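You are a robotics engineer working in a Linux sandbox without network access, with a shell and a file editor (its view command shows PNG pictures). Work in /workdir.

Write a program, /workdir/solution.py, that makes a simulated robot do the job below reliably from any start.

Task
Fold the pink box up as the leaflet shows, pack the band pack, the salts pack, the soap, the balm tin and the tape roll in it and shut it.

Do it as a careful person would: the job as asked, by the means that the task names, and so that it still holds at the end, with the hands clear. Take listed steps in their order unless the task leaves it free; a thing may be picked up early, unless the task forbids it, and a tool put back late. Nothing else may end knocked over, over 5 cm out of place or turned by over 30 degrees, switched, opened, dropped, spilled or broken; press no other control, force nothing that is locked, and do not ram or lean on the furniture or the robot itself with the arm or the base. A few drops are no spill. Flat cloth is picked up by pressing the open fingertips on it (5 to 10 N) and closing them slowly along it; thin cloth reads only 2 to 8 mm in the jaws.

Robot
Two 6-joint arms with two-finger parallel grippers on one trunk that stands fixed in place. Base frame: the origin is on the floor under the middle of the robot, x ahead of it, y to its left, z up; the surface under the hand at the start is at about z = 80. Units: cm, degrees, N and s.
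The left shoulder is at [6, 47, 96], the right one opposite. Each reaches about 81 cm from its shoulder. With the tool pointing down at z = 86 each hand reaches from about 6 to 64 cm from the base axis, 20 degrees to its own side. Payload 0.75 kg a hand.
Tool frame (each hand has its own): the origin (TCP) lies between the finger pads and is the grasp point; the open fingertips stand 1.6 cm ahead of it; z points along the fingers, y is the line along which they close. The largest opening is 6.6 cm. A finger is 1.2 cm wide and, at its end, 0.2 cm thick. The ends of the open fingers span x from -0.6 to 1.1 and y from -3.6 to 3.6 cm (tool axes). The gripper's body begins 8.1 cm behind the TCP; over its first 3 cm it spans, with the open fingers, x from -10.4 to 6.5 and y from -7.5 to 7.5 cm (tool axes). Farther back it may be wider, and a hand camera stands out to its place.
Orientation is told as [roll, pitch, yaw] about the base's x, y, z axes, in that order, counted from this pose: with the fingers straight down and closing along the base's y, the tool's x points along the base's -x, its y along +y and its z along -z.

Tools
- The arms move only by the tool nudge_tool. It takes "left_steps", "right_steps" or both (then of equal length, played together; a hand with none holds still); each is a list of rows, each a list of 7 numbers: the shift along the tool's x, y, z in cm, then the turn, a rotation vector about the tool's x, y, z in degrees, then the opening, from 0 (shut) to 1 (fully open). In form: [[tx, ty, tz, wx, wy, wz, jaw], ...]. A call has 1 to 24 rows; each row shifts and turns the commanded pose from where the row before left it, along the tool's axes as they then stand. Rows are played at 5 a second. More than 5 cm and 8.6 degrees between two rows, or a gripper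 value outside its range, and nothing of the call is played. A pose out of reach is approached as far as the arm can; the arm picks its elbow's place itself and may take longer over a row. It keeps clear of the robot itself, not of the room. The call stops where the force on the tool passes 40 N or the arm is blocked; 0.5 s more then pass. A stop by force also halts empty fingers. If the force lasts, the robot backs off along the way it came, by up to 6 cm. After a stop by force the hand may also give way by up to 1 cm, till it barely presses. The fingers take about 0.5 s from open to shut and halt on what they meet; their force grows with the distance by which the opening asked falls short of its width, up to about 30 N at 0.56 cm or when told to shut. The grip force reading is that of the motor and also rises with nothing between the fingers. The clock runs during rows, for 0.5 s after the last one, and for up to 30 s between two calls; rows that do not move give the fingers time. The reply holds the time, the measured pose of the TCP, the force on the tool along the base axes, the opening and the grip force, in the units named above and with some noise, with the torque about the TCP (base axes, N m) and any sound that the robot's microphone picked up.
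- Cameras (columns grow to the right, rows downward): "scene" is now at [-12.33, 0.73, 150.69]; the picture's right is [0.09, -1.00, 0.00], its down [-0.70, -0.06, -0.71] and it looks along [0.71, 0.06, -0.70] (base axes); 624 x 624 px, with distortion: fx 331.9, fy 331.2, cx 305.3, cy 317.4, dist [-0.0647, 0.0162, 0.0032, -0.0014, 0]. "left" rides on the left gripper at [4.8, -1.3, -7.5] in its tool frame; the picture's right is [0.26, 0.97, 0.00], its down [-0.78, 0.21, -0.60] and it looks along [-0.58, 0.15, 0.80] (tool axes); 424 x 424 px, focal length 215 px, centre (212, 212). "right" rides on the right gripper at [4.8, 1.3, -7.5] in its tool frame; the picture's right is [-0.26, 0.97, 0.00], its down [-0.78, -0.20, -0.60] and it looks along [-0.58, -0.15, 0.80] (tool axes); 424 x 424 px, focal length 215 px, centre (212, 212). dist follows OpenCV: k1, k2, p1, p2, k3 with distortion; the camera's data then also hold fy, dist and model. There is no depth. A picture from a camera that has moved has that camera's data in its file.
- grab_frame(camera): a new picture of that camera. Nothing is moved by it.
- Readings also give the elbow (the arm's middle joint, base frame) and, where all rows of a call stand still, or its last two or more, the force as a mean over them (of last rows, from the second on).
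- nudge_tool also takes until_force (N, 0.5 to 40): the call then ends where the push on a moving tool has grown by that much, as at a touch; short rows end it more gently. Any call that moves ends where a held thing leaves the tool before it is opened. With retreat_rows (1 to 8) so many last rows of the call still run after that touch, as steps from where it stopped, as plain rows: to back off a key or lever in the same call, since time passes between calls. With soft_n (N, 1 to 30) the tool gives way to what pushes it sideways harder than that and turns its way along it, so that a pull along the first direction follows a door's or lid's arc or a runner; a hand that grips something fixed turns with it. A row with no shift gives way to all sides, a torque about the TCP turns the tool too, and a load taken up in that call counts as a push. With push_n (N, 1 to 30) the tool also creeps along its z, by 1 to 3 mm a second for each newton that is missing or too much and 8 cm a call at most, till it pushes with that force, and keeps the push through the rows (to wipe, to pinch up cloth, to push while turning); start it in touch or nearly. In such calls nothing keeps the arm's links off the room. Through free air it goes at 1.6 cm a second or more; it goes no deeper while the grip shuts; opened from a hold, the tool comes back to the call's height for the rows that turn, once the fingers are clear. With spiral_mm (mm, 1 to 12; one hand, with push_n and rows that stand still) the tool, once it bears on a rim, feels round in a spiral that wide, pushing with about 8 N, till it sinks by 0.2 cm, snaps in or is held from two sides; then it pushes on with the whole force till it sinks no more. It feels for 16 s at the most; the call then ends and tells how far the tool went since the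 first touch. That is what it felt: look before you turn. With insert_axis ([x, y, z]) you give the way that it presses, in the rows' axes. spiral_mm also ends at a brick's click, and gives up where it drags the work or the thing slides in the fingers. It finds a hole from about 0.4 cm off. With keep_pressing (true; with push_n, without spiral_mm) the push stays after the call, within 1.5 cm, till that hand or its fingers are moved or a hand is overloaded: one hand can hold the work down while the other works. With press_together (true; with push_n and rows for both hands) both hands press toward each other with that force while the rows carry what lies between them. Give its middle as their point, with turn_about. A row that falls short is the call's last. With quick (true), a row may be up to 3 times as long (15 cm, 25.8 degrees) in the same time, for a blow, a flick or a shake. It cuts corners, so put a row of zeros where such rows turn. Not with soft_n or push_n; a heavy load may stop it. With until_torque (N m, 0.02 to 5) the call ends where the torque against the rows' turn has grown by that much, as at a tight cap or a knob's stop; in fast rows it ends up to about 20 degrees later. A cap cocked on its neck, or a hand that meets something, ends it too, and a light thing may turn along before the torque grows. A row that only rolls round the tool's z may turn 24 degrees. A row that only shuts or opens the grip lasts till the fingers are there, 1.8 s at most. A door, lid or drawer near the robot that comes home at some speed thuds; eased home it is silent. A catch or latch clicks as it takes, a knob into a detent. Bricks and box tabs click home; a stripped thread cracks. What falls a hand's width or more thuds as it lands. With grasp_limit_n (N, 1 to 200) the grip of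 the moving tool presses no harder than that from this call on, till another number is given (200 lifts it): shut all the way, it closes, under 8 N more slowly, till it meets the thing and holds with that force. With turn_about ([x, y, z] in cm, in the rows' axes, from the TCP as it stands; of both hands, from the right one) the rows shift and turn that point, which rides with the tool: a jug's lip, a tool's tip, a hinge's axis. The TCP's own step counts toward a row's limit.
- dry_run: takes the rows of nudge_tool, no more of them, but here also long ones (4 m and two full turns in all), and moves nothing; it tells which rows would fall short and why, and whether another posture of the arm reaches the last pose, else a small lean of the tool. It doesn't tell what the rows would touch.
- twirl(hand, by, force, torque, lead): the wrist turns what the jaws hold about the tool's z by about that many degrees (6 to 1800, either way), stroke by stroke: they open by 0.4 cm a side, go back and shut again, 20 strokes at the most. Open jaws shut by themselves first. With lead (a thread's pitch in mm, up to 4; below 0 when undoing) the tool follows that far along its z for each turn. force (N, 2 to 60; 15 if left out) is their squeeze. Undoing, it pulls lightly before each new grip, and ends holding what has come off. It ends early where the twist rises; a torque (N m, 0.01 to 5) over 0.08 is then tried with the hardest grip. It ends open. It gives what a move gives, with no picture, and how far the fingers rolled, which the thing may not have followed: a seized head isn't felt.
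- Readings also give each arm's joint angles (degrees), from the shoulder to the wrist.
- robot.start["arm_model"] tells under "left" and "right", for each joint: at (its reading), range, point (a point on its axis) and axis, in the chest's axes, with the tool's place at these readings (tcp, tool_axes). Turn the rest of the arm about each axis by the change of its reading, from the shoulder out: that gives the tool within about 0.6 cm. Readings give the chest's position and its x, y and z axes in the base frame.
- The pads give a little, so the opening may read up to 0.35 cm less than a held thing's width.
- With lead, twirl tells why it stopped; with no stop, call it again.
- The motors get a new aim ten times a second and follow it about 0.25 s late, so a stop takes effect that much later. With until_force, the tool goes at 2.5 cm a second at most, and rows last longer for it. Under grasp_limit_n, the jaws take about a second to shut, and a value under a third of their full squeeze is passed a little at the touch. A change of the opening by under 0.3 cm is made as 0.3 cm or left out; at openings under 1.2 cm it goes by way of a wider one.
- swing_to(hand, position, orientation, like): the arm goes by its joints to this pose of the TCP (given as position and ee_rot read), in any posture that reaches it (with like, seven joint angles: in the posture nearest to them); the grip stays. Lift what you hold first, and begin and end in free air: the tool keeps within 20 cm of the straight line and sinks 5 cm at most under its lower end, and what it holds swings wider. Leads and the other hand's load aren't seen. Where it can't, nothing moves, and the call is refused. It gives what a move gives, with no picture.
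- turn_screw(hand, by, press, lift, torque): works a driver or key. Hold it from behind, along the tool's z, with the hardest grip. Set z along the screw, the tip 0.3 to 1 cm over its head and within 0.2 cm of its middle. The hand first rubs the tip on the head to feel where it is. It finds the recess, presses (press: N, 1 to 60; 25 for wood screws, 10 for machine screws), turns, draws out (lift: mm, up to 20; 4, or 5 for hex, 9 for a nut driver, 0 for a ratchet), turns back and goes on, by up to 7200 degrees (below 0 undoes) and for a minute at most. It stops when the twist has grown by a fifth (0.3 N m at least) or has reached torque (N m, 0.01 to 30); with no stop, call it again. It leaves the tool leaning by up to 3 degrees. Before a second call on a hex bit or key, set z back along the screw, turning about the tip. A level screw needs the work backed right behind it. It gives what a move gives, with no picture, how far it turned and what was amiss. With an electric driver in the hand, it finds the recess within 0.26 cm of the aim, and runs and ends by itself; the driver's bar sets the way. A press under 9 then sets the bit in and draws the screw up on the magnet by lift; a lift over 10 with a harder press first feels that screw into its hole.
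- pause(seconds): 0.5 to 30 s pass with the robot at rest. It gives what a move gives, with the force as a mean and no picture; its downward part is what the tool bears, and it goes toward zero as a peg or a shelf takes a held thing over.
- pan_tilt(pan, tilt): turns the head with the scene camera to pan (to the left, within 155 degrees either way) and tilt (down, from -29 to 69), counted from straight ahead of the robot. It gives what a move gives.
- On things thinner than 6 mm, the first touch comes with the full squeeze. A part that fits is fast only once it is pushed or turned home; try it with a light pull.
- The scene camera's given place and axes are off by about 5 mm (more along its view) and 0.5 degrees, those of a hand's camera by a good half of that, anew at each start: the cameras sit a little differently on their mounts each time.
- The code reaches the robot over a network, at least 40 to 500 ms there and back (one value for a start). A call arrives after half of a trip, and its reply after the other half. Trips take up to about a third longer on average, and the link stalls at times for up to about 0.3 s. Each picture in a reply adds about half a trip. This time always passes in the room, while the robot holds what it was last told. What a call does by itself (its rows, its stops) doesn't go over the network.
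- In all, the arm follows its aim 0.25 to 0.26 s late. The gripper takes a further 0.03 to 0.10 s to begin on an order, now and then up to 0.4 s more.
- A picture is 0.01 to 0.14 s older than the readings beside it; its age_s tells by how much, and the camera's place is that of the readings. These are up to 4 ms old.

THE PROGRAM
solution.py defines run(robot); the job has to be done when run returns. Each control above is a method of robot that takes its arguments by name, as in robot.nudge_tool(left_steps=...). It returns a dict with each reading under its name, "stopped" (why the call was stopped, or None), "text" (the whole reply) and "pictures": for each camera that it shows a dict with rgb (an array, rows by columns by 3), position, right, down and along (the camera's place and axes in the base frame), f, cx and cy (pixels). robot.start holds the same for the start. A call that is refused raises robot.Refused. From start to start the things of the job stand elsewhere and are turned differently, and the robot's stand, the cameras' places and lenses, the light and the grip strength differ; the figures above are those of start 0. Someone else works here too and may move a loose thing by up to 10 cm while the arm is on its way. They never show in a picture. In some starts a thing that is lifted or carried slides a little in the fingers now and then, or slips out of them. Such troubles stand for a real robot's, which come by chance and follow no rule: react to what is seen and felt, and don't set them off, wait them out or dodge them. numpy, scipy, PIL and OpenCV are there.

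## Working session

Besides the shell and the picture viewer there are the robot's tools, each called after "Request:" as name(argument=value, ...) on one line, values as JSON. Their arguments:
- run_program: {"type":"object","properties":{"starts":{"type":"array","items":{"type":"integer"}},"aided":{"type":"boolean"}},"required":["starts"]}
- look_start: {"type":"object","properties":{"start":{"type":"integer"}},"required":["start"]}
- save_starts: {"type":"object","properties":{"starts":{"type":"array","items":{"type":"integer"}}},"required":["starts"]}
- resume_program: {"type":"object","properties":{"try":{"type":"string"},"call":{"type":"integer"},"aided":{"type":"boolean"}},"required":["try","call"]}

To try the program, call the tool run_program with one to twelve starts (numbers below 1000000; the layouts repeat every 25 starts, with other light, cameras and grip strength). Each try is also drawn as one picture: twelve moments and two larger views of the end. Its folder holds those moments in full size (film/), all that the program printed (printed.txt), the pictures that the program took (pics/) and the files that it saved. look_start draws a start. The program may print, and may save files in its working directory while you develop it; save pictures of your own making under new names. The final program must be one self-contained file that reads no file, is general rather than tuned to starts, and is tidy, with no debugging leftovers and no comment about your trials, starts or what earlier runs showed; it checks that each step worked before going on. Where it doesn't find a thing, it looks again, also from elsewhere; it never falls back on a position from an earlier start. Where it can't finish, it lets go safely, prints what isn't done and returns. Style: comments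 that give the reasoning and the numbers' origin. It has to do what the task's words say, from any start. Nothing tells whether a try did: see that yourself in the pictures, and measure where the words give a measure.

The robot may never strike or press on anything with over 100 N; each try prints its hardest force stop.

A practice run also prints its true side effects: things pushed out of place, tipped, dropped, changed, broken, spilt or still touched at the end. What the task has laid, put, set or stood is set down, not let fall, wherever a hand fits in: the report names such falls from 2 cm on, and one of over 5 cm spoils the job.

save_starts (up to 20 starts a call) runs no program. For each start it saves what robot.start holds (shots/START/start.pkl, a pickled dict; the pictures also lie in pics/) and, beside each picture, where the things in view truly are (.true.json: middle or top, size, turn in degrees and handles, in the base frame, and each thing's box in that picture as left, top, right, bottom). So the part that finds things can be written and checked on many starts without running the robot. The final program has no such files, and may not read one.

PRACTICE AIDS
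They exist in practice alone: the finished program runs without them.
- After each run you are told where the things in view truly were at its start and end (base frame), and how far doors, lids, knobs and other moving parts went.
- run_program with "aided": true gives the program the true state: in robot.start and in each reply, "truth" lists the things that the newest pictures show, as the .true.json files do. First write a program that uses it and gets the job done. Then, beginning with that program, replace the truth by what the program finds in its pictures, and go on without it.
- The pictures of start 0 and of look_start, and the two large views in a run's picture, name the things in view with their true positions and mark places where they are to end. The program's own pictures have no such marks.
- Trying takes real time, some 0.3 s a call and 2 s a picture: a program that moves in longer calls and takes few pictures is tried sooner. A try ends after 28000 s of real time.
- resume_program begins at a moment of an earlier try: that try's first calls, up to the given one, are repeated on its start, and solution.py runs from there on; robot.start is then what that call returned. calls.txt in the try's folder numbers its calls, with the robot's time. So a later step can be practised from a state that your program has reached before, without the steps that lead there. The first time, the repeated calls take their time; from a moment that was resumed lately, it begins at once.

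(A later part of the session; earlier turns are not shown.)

```bash
cd /workdir && ls && wc -l src/*.py && cat mk.sh && cat seq.py && cat src/x20.py && cat src/dev_job.py
```

```text
__pycache__
dev.py
f.py
geo.py
idn.py
last.sh
lastn.sh
lay.py
lk.py
mk.sh
mont.py
pics
plot.py
rect.py
rect2.py
runs
seq.py
shots
solution.py
src
src_ctx7
src_ctx9
start0
t1.py
t2.py
t_force.py
t_look.py
v
    59 src/00_head.py
   259 src/10_arm.py
   111 src/20_model.py
   355 src/30_vision.py
   114 src/35_goods.py
   138 src/40_moves.py
    26 src/45_look.py
   404 src/50_job.py
   128 src/55_pack.py
    83 src/57_lid.py
    64 src/58_main.py
    22 src/dbg.py
    64 src/dev_job.py
    20 src/e1.py
    19 src/e2.py
    23 src/e3.py
    58 src/exp_base.py
    46 src/kin.py
    33 src/lib0.py
    24 src/x1.py
    36 src/x10.py
    10 src/x11.py
    28 src/x12.py
    28 src/x13.py
    28 src/x13_lid_ok.py
    33 src/x14.py
    37 src/x15.py
     4 src/x16.py
    37 src/x17.py
    45 src/x2.py
    10 src/x20.py
    34 src/x3.py
    12 src/x4.py
     6 src/x5.py
    25 src/x6.py
    19 src/x7.py
    36 src/x8.py
    11 src/x9.py
  2489 total
cd /workdir; cat src/[0-5]*.py src/dbg.py src/dev_job.py src/$1.py > solution.py; echo "FROM = ${2:-None}; TO = '${3:-shut}'" >> solution.py; python3 -m py_compile solution.py
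import sys,re,glob
for d in sorted(glob.glob('/workdir/runs/%s_*'%sys.argv[1])):
    out=[]; last=None
    for l in open(d+'/printed.txt'):
        m=re.match(r'(look|BADLOOK) (\d+) .*\) ([^|]*)',l)
        if m and m.group(1)!='look': out.append('BAD@'+m.group(2))
        if m and m.group(3).strip():
            kv=re.findall(r'([a-z +-]+)=(-?\d+)',m.group(3)); k=kv[0][0].strip().replace('front ear','fE').replace('back ear','bE')
            out.append((('|'+k+':') if k!=last else '')+kv[0][1]); last=k
        m=re.search(r'STOP (\d+).*at (\d+) N',l)
        if m: out.append('STOP%s@%s'%(m.group(2),m.group(1)))
        if re.match('Trying|FAILED|DONE|.*Error|snap',l): out.append('<'+l.strip()[:150]+'>')
        if 'packed ' in l and 'saved' not in l: out.append(l.split()[1][0])
    print(d[-12:],' '.join(out)); print()
STEPS = ['side-', 'side+', 'ears+', 'ears-', 'inner', 'front', 'roll', 'be+', 'wing+', 'flap', 'be-', 'wing-', 'packed', 'shut']
def script(J):
    if FROM: J.load(*FROM)
    else:
        J.find_box(); J.home = J.box.p[:2].copy()
    for label, step in list(zip(STEPS, J.steps(*J.home)))[STEPS.index(FROM[1]) + 1 if FROM else 0:STEPS.index(TO) + 1]:
        if not J.persist(*step):
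            print('FAILED', label); J.snap(); return
        J.save(label)
    J.snap(); print('DONE')
class Counted:
    def __init__(s, robot, n=0): s._r = robot; s.n = n; s.start = robot.start; s.Refused = robot.Refused; s.last = robot.start
    def __getattr__(s, k):
        f = getattr(s._r, k)
        def g(**kw):
            r = f(**kw); s.n += 1; s.last = r
            if r.get('stopped'): print('   STOP', s.n, r['stopped'][:110])
            for l in r['text'].split('\n'):
                if re.search('click|thud|sound|heard|crack|microphone', l) and not l.startswith('truth'): print('   SOUND', s.n, l[:150])
            if 'out of reach' in r['text']: print('   REACH', s.n)
            return r
        return g
def packpic(p): return dict(p, rgb=cv2.imencode('.png', p['rgb'])[1])
KEEP = ('sighted', 'clicks', 'command', 'q_command', 'learnt', 'twist', 'offset', 'mount', 'q')
class Dev(Job):
    def __init__(s, robot):
        super().__init__(Counted(robot)); s.ims = []; s.log = []; s.verbose = False
        for a in (s.left, s.right):
            def mv(*p, _a=a, _m=a.move, **k):
                r = _m(*p, **k)
                if s.verbose: s.trace('mv%d P%.0f lead%s' % (s.robot.n, _a.goal.press, np.degrees(_a.q_command - _a.q).round(1)), _a)
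                return r
            a.move = mv
    def save(s, label):
        st = dict(n=s.robot.n, extra={k: getattr(s, k) for k in ('home', 'head', 'locked', 'handover') if hasattr(s, k)}, box=(s.box.p, s.box.R, s.box.angle), arms=[({k: getattr(a, k) for k in KEEP}, vars(a.goal), a.reply['text'] and {k: v for k, v in a.reply.items() if k != 'pictures'}) for a in (s.left, s.right)])
        pickle.dump(st, open('state_%s.pkl' % label, 'wb')); print('== saved', label, 'call', s.robot.n, 't', s.left.reply['time_s'])
    def load(s, run, label):
        st = pickle.load(open('/workdir/runs/%s/state_%s.pkl' % (run, label), 'rb'))
        vars(s).update(st.get('extra', {})); s.robot.n = st['n']; s.box = Box(0, 0, 0); s.box.p, s.box.R, s.box.angle = st['box']
        for a, (d, g, reply) in zip((s.left, s.right), st['arms']):
            a.take(reply); vars(a).update(d); a.goal = Pose(**g)
    def view(s, arm=None):
        v = super().view(arm); r = s.robot.last
        v.raw = r['pictures'][arm.name if arm else 'scene']; v.tr = true_angles(r); v.tb = true_box(r)
        v.cal = (arm.twist, arm.offset, arm.mount) if arm else s.head
        if arm and hasattr(s, 'goods'): s.ims.append(draw(v, None, 1.0, str(s.robot.n)))
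        return v
    def looked(s, arm, scene, close, box, hinges, good):
        tr, tb = dict(scene.tr, **close.tr), scene.tb or close.tb
        s.log.append(dict(n=s.robot.n, pic=packpic(close.raw), scene=packpic(scene.raw), known=tr, reply={k: x for k, x in arm.reply.items() if k != 'pictures'}, arm=arm.name, cal=close.cal, head=scene.cal, spreads=(scene.spread, close.spread), p=s.box.p, R=s.box.R, before=dict(s.box.angle), tb=tb, hinges=hinges))
        print('look' if good else 'BADLOOK', s.robot.n, arm.name[0], 's%d/%d h%d/%d' % (scene.found, scene.shown, close.found, close.shown), 'box', box.p[:2].round(1), '%.1f' % box.yaw, '(%s)' % (tb and (box.p[:2] - tb[0][:2]).round(1)),
              ' '.join('%s=%.0f' % (h, box.angle[h]) for h in list(hinges)[::-1 if len(hinges) > 1 and 'back ear' not in list(hinges)[-1] or len(hinges) == 2 else 1]), '| ERR' * bool(tr), brief({h: box.angle[h] - a for h, a in tr.items()}, 6))
        s.ims.append(draw(close, box, 1.0, str(s.robot.n)))
    def snap(s, cam='scene'):
        r = s.robot.grab_frame(camera=cam); pic = r['pictures'][cam]; im = pic['rgb'][..., ::-1].copy()
        if cam == 'scene':
            u = np.clip(View(pic).project(s.box.at(0, 4, 3)).astype(int), 106, 624 - 106)
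            im = cv2.resize(im[u[1] - 106:u[1] + 106, u[0] - 106:u[0] + 106], None, fx=2, fy=2, interpolation=cv2.INTER_CUBIC)
        s.ims.append(im); print('snap', true_box(r), brief(true_angles(r)))
    def trace(s, text, arm=None):
        arm = arm or s.left; r = arm.reply; p, g = arm.pose(), arm.goal
        print('  ', text, 'err', (s.box.R.T @ (p.tip - g.tip)).round(1), 'w%.1f/%.1f' % (arm.width, g.gap), 'gf', r[arm.name + '_finger_force'], 'F', np.round(r[arm.name + '_force']).astype(int), (true_box(r) or [[0]])[0][:2], brief({k: v for k, v in true_angles(r).items() if abs(v - s.box.angle[k]) > 2}, 0))
    def end(s, n=4):
        ims = s.ims[-12:]
        while len(ims) % n: ims.append(ims[0] * 0)
        if ims: cv2.imwrite('sheet.png', np.vstack([np.hstack(ims[i:i + n]) for i in range(0, len(ims), n)]))
        pickle.dump(s.log, open('log.pkl', 'wb'))
        print(' ' * 2500)
def run(robot):
    J = Dev(robot)
    try: script(J)
    except Exception:
        import traceback; print(traceback.format_exc()[-900:])
    finally: J.end()
```

```bash
cd /workdir && cat src/00_head.py src/10_arm.py src/20_model.py
```

```text
import math
import re

import cv2
import numpy as np
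from scipy.spatial.transform import Rotation

TABLE = 80.0            # height of the bench top, cm
OPEN = 6.6              # largest opening of the jaws, cm
TIP = np.array([0.3, 0.0, 1.6])         # midway between the fingertips, in tool axes
DOWN = np.diag([-1.0, 1.0, -1.0])       # tool axes at orientation [0, 0, 0]
X, Y, Z = np.eye(3)


class Trouble(Exception):
    """A step did not work and cannot be put right."""


# ---------------------------------------------------------------- geometry

def rot(v):
    """Rotation matrix of a rotation vector in radians."""
    a = math.sqrt(v[0] * v[0] + v[1] * v[1] + v[2] * v[2])
    if a < 1e-12:
        return np.eye(3)
    x, y, z = v[0] / a, v[1] / a, v[2] / a
    c, s = math.cos(a), math.sin(a)
    k = 1 - c
    return np.array([[c + x * x * k, x * y * k - z * s, x * z * k + y * s],
                     [x * y * k + z * s, c + y * y * k, y * z * k - x * s],
                     [x * z * k - y * s, y * z * k + x * s, c + z * z * k]])


def turn(axis, degrees):
    return rot(unit(axis) * math.radians(degrees))


def rotvec(R):
    return Rotation.from_matrix(R).as_rotvec()


def unit(v):
    v = np.asarray(v, float)
    return v / np.linalg.norm(v)


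def orthonormal(R):
    u, _, vt = np.linalg.svd(R)
    return u @ vt


def wrap(degrees, period=360.0):
    return (degrees + period / 2) % period - period / 2


def vec(*values):
    return np.array(values, float)


# ---------------------------------------------------------------- the arms

HAND = 21.7                     # cm from the wrist to the fingertips
MOVING = [0, 1, 3, 4, 5, 6]     # the third of the seven listed joints is rigid
STIFFNESS = 100 * vec(140, 280, 240, 30, 50, 20)     # N cm a radian, from pressing on the bench


class Chain:
    """Kinematics of one arm, from robot.start["arm_model"]."""

    def __init__(self, model, chest):
        self.at = np.radians(np.array(model["at"])[MOVING])
        self.range = np.radians(np.array(model["range"])[MOVING])
        self.point = np.array(model["point"])[MOVING] + chest
        self.axis = np.array([unit(model["axis"][j]) for j in MOVING])
        self.tcp = np.array(model["tcp"]) + chest
        self.R = orthonormal(np.array(model["tool_axes"]).T)
        self.shoulder = self.point[1]

    def forward(self, q):
        """TCP, tool axes, joint axes and joint places at the joint angles q."""
        R, t = np.eye(3), np.zeros(3)
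        axes, points = [], []
        for a, p, d in zip(self.axis, self.point, q - self.at):
            axes.append(R @ a)
            points.append(R @ p + t)
            step = rot(a * d)
            R, t = R @ step, R @ (p - step @ p) + t
        return R @ self.tcp + t, R @ self.R, np.array(axes), np.array(points)

    def inverse(self, p, R, q):
        """Joint angles near q for a pose, and by how much they miss it (cm)."""
        q = q.copy()
        for _ in range(40):
            p1, R1, axes, points = self.forward(q)
            # A turn counts with the 20 cm from the wrist to the TCP.
            miss = np.r_[p - p1, 20 * rotvec(R @ R1.T)]
            if np.abs(miss).max() < 2e-3:
                break
            J = np.vstack([np.cross(axes, p1 - points).T, 20 * axes.T])
            d = np.linalg.solve(J.T @ J + 0.3 * np.eye(6), J.T @ miss)
            q = np.clip(q + d * min(1, 0.4 / (np.abs(d).max() + 1e-12)), *self.range.T)
        return q, float(np.linalg.norm(miss))


class Pose:
    """The place of the point midway between the fingertips, the tool's axes, the opening (cm).

    press (N) is the push down on the bench; squeeze (cm) is how far the opening that is
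    asked for falls short of the true one.
    """

    def __init__(self, tip, R, gap, press=0.0, squeeze=0.0):
        self.tip, self.R, self.gap = np.array(tip, float), R, gap
        self.press, self.squeeze = press, squeeze

    def but(self, shift=0.0, **changes):
        other = Pose(**dict(vars(self), **changes))
        other.tip += shift
        return other

    def toward(self, other, f):
        blend = {k: (1 - f) * v + f * getattr(other, k) for k, v in vars(self).items()}
        return Pose(**dict(blend, R=rot(f * rotvec(other.R @ self.R.T)) @ self.R))


class Arm:
    """One arm, driven in true coordinates.

    Two things stand between a command and the fingertips. Each joint trails its
    command by a dead band, which is learnt from the readings and added ahead of time.
    And the readings are off by a turn and a shift, which the hand camera measures.
    """

    def __init__(self, robot, name):
        self.robot, self.name = robot, name
        start = robot.start
        self.chain = Chain(start["arm_model"][name], np.array(start["chest position"]))
        self.clicks = 0
        self.take(start)
        self.command = self.chain.forward(self.q)[:2]
        self.q_command = self.q.copy()
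        self.learnt = np.zeros((2, 6))
        self.twist, self.offset = np.eye(3), np.zeros(3)    # true pose from read pose
        self.sighted = False
        self.mount = np.zeros(3)        # the camera's true place less its given one, tool axes
        self.goal = self.pose()

    def take(self, reply):
        self.reply = reply
        self.clicks += " ".join(re.findall(r"heard: (.*)", reply["text"])).count("click")
        self.read_p = np.array(reply[self.name + "_position"], float)
        self.read_R = Rotation.from_euler(
            "xyz", reply[self.name + "_ee_rot"], degrees=True).as_matrix() @ DOWN
        self.width = reply[self.name + "_grip_width"]
        rough = np.radians(np.array(reply[self.name + "_joint angles"])[MOVING])
        self.q = self.chain.inverse(self.read_p, self.read_R, rough)[0]

    def pose(self):
        R = self.twist @ self.read_R
        return Pose(self.read_p + self.offset + R @ TIP, R, self.width)

    def solve(self, pose, q):
        return self.chain.inverse(pose.tip - pose.R @ TIP - self.offset, self.twist.T @ pose.R, q)

    def load(self, pose, q):
        """Lead of the command over each joint that makes the pose's push."""
        tcp, R, axes, points = self.chain.forward(q)
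        return -pose.press * np.cross(axes, tcp + R @ TIP - points)[:, 2] / STIFFNESS

    def band(self, q):
        """Lead of the command over each joint as it moves down (row 0) or up (row 1).

        Measured in slow steps. The shoulder's friction grows with the arm's reach.
        """
        wrist = self.chain.forward(q)[3][4]
        reach = np.linalg.norm((wrist - self.chain.shoulder)[:2])
        lift = max(0.7, 1.4 + 0.06 * (reach - 38))
        return self.learnt + np.radians([[-0.2, -lift, -0.5, -0.35, -0.45, -0.3],
                                         [0.2, 0.6, 0.55, 0.35, 0.45, 0.3]])

    def plan(self, poses, speed):
        """Rows that lead through the poses; a row takes 0.2 s and speed is in cm/s."""
        path, last = [], self.goal
        for pose in poses:
            # A turn moves the wrist, 20 cm behind the tips, about 0.35 cm a degree.
            angle = math.degrees(np.linalg.norm(rotvec(pose.R @ last.R.T)))
            way = np.linalg.norm(pose.tip - last.tip)
            n = max(1, math.ceil(max(way, 0.2 * angle) / (0.2 * speed) - 0.01),
                    math.ceil(angle / 6.5), math.ceil(way / 3))
            path += [last.toward(pose, (i + 1) / n) for i in range(n)]
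            last = pose
        rows, states = [], []
        # An arm that presses is bent out of the pose, and must not try to get back to it.
        q = self.solve(self.goal, self.q)[0] if self.goal.press else self.q
        p0, R0 = self.command
        lead = self.q_command - q - self.load(self.goal, q)
        rising, turned = self.goal.press > 0 > lead[1], q[1]
        for pose in path:
            q1, miss = self.solve(pose, q)
            if miss > 0.1 or q1[2] < math.radians(12):
                raise Trouble("a pose is out of the %s arm's reach" % self.name)
            band = self.band(q1)
            moves = np.abs(q1 - q) > math.radians(0.05)
            lead = np.where(moves, np.where(q1 > q, band[1], band[0]), np.clip(lead, *band))
            if not -math.radians(0.25) < q1[1] - turned < math.radians(0.05):
                rising, turned = q1[1] < turned, q1[1]
            if pose.press > 0:
                # A shoulder at rest would swallow the push, and a rising one, given its
                # whole lead, would lift the fingertip off: both err toward pressing harder.
                lead[1] = band[0, 1] * max(0.25, 1 - pose.press / 13) if rising else band[1, 1]
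            q_command = q1 + lead + self.load(pose, q1)
            q = np.where(moves, q1, q)
            p1, R1 = self.chain.forward(q_command)[:2]
            spin = rotvec(R0.T @ R1)
            n = max(math.ceil(np.linalg.norm(p1 - p0) / 4.9),
                    math.ceil(math.degrees(np.linalg.norm(spin)) / 8.5), 1)
            for i in range(n):
                Ri = R0 @ rot(spin * i / n)
                rows.append([float(v) for v in (*(Ri.T @ (p1 - p0) / n), *np.degrees(spin / n),
                                                min(1.0, max(0.0, (pose.gap - pose.squeeze) / OPEN)))])
                states.append((q_command, pose))
            p0, R0 = p1, R1
        return rows, states

    def posture(self, pose):
        """Joint angles for a pose, with the elbow up and the wrist bent down."""
        q = np.radians([30.0, 25, 95, 0, 55, 30])
        wrist = pose.tip - HAND * pose.R[:, 2]
        pointing = rotvec(Rotation.align_vectors(pose.R[:, 2], -Z)[0].as_matrix())
        for f in (0.0, 0.35, 0.7, 1.0):
            R = rot(f * pointing) @ DOWN
            q = self.solve(Pose(wrist + HAND * R[:, 2], R, 0), q)[0]
        _, R, axes, _ = self.chain.forward(q)
        q[5] = math.radians(wrap(math.degrees(q[5] + rotvec(self.twist.T @ pose.R @ R.T) @ axes[5])))
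        return self.solve(pose, q)

    def ease(self, poses):
        """Degrees left to the nearest awkward posture along a path; below 0 it is no good.

        Awkward are a joint's stop, an elbow near straight and a wrist near straight,
        where the forearm and the hand would have to spin against each other.
        """
        q, miss = self.posture(poses[0])
        least = math.inf
        for pose in poses:
            q, miss = self.solve(pose, q)
            if miss > 0.1:
                return -90 - miss
            a, (low, high) = np.degrees(q), np.degrees(self.chain.range.T)
            least = min(least, (a - low).min() - 6, (high - a).min() - 6, a[2] - 22, abs(a[4]) - 14)
        return least

    def travel(self, pose, over, speed=22.0, carrying=False):
        """Go to a pose through free air, with the fingertips at the height over or higher."""
        start = self.goal.but(press=0.0, squeeze=0.0)
        up, down = (p.but(Z * max(0.0, over - p.tip[2])) for p in (start, pose))
        q0, (q1, miss) = self.solve(up, self.q)[0], self.posture(down)
        if miss > 0.1:
            raise Trouble("a pose is out of the %s arm's reach" % self.name)
        # The joints are blended, so that the hand rolls the way its stops allow.
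        n = 1 + int(np.abs(q1 - q0).max() / math.radians(20))
        path = [up] if up.tip[2] > start.tip[2] + 0.2 else []
        for f in np.arange(1, n + 1) / n:
            R = self.twist @ self.chain.forward(q0 + f * (q1 - q0))[1]
            path.append(up.toward(down, f).but(R=R))
        if down.tip[2] > pose.tip[2] + 0.2:
            path.append(pose)
        if not self.move(*path, speed=speed, carrying=carrying):
            raise Trouble("the %s arm was stopped on its way" % self.name)

    def move(self, *poses, speed=12.0, rest=0, carrying=False, **options):
        """Go through the poses; rest adds so many rows that stand still.

        Returns whether it got through. The robot also stops when a grip goes slack,
        which matters only while it is carrying something.
        """
        rows, states = self.plan(poses, speed)
        rows += [[0.0] * 6 + rows[-1][6:]] * rest
        states += states[-1:] * rest
        for i in range(0, len(rows), 24):
            self.take(self.robot.nudge_tool(**{self.name + "_steps": rows[i:i + 24]}, **options))
            self.q_command, self.goal = states[min(i + 24, len(rows)) - 1]
            self.command = self.chain.forward(self.q_command)[:2]
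            stopped = self.reply["stopped"]
            if stopped or "out of reach" in self.reply["text"]:
                # The robot has dropped its command and holds where it is.
                self.q_command = self.q.copy()
                self.command = self.chain.forward(self.q)[:2]
                self.goal = self.pose().but(gap=self.goal.gap)
                slack = re.search(r"row (\d+).*left the tool", stopped or "")
                if carrying or not slack:
                    return False
                left_over = [pose for _, pose in states[i + int(slack.group(1)) - 1:]]
                return self.move(*left_over, speed=speed, **options)
        return True

    def settle(self, within=0.08, tries=4):
        """Close in on the goal in free air, and learn the dead bands on the way."""
        for _ in range(tries):
            now = self.pose()
            angle = np.linalg.norm(rotvec(self.goal.R @ now.R.T))
            if np.linalg.norm(now.tip - self.goal.tip) + 3 * angle < within + 0.02:
                return
            before = self.q
            wanted = self.solve(self.goal, before)[0] - before
            self.move(self.goal)
            band, lead = self.band(self.q), self.q_command - self.q
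            for j in np.flatnonzero(np.abs(wanted) > math.radians(0.05)):
                side = int(wanted[j] > 0)
                self.learnt[side, j] += 0.7 * np.clip(lead[j] - band[side, j], -0.01, 0.01)

    def wait(self, seconds):
        self.take(self.robot.pause(seconds=seconds))

    def grip(self, gap, **options):
        return self.move(self.goal.but(gap=gap), **options)


# ---------------------------------------------------------------- the blank

# The blank in its own frame, in cm, measured on pictures of it: the origin is under the
# middle of the floor, y points to the lid and x along the front wall. Panels that come
# in pairs end in "-" or "+" after the sign of their x.
CARD = 0.3
HALF_X, FRONT_Y, BACK_Y = 11.15, -8.17, 8.15        # the creases round the floor
WALL = 4.9
EAR_Y, TOP_Y, INNER_Y, INNER_END = 7.83, -13.07, -13.73, -18.5
LID_Y, LID_X, FLAP_Y, FLAP_END, WING_END = 13.06, 10.78, 28.35, 32.4, 14.9


class Panel:
    """A stiff panel. Its outline starts with the two ends of its crease."""

    def __init__(self, parent, outline, joined=(), marks=()):
        self.parent, self.outline = parent, np.array(outline, float)
        a, b = self.outline[:2]
        along = unit(b - a)
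        out = vec(-along[1], along[0])
        if out @ (self.outline.mean(0) - a) < 0:
            out = -out
        self.pivot = vec(*(a + b) / 2, CARD / 2)
        self.out = vec(*out, 0)
        self.axis = np.cross(self.out, Z)       # a positive angle lifts the panel
        self.length = ((self.outline - a) @ out).max()
        self.hull = cv2.convexHull(self.outline.astype(np.float32))[:, 0].astype(float)
        # Cut edges, each as two ends and the direction away from the card.
        self.cuts = []
        for i, a in enumerate(self.outline):
            b = self.outline[(i + 1) % len(self.outline)]
            n = unit(vec(b[1] - a[1], a[0] - b[0]))
            if n @ (a - self.outline.mean(0)) < 0:
                n = -n
            if i > 0 and i not in joined:
                self.cuts.append((a, b, n))
        self.cuts += [tuple(np.array(v, float) for v in mark) for mark in marks]


def make_panels():
    def across(x0, y0, x1, y1):
        return [(-x0, y0), (x0, y0), (x1, y1), (-x1, y1)]

    slots = [mark for s in (-1, 1) for mark in (
        ((4.25 * s, -7.37), (7.85 * s, -7.37), (0, -1)),
        ((4.25 * s, -7.82), (7.85 * s, -7.82), (0, 1)))]
    panels = {
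        "floor": Panel(None, across(HALF_X, FRONT_Y, HALF_X, BACK_Y), range(4), slots),
        "front": Panel("floor", across(11.28, FRONT_Y, 11.28, TOP_Y), [2]),
        "top": Panel("front", across(10.8, TOP_Y, 10.78, INNER_Y), [2]),
        "inner": Panel("top", across(10.78, INNER_Y, 10.55, INNER_END), [2], [
            ((x0, y), (x1, y), (0, -1)) for x0, x1, y in (
                (-10.5, -7.9, INNER_END), (-7.5, -4.6, -18.8), (-4.2, 4.2, INNER_END),
                (4.6, 7.5, -18.8), (7.9, 10.5, INNER_END))]),
        "back": Panel("floor", across(11.25, BACK_Y, 11.25, LID_Y), [2]),
        "lid": Panel("back", across(LID_X, LID_Y, LID_X, FLAP_Y), range(4)),
        "flap": Panel("lid", across(10.35, FLAP_Y, 9.2, FLAP_END))}
    for s, tag in ((-1, "-"), (1, "+")):
        def mirrored(*points):
            return [(s * x, y) for x, y in points]
        panels["side" + tag] = Panel("floor", mirrored(
            (HALF_X, -EAR_Y), (HALF_X, EAR_Y), (16.07, EAR_Y), (16.07, -EAR_Y)), [1, 3])
        panels["front ear" + tag] = Panel("side" + tag, mirrored(
            (11.42, -EAR_Y), (15.95, -EAR_Y), (15.9, -11.9), (14.9, -13.85), (11.42, -13.85)))
        panels["back ear" + tag] = Panel("side" + tag, mirrored(
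            (11.5, EAR_Y), (15.95, EAR_Y), (15.9, 11.5), (14.95, 13.4), (11.5, 13.4)))
        panels["wing" + tag] = Panel("lid", mirrored(
            (LID_X, 13.55), (LID_X, 27.6), (WING_END, 26.1), (WING_END, 18.3), (13.9, 16.0),
            (12.6, 14.45)))
    return panels


PANELS = make_panels()
HINGES = [name for name in PANELS if name != "floor"]


class Box:
    """Where the blank lies and how far each crease is folded (degrees)."""

    def __init__(self, x, y, yaw):
        self.p, self.R = vec(x, y, TABLE), turn(Z, yaw)
        self.angle = dict.fromkeys(HINGES, 0.0)

    def copy(self, **angles):
        other = Box(0, 0, 0)
        other.p, other.R, other.angle = self.p.copy(), self.R.copy(), dict(self.angle, **angles)
        return other

    def moved(self, x, y, yaw):
        other = Box(x, y, yaw)
        other.angle = dict(self.angle)
        return other

    @property
    def yaw(self):
        return math.degrees(math.atan2(self.R[1, 0], self.R[0, 0]))

    def at(self, x, y, z=0.0):
        return self.p + self.R @ vec(x, y, z)

    def frames(self):
        """For each panel the turn and shift that take its flat points to the base frame."""
        frames = {"floor": (self.R, self.p)}
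        for name in HINGES:
            panel = PANELS[name]
            R, t = frames[panel.parent]
            fold = turn(panel.axis, self.angle[name])
            frames[name] = (R @ fold, R @ (panel.pivot - fold @ panel.pivot) + t)
        return frames
```

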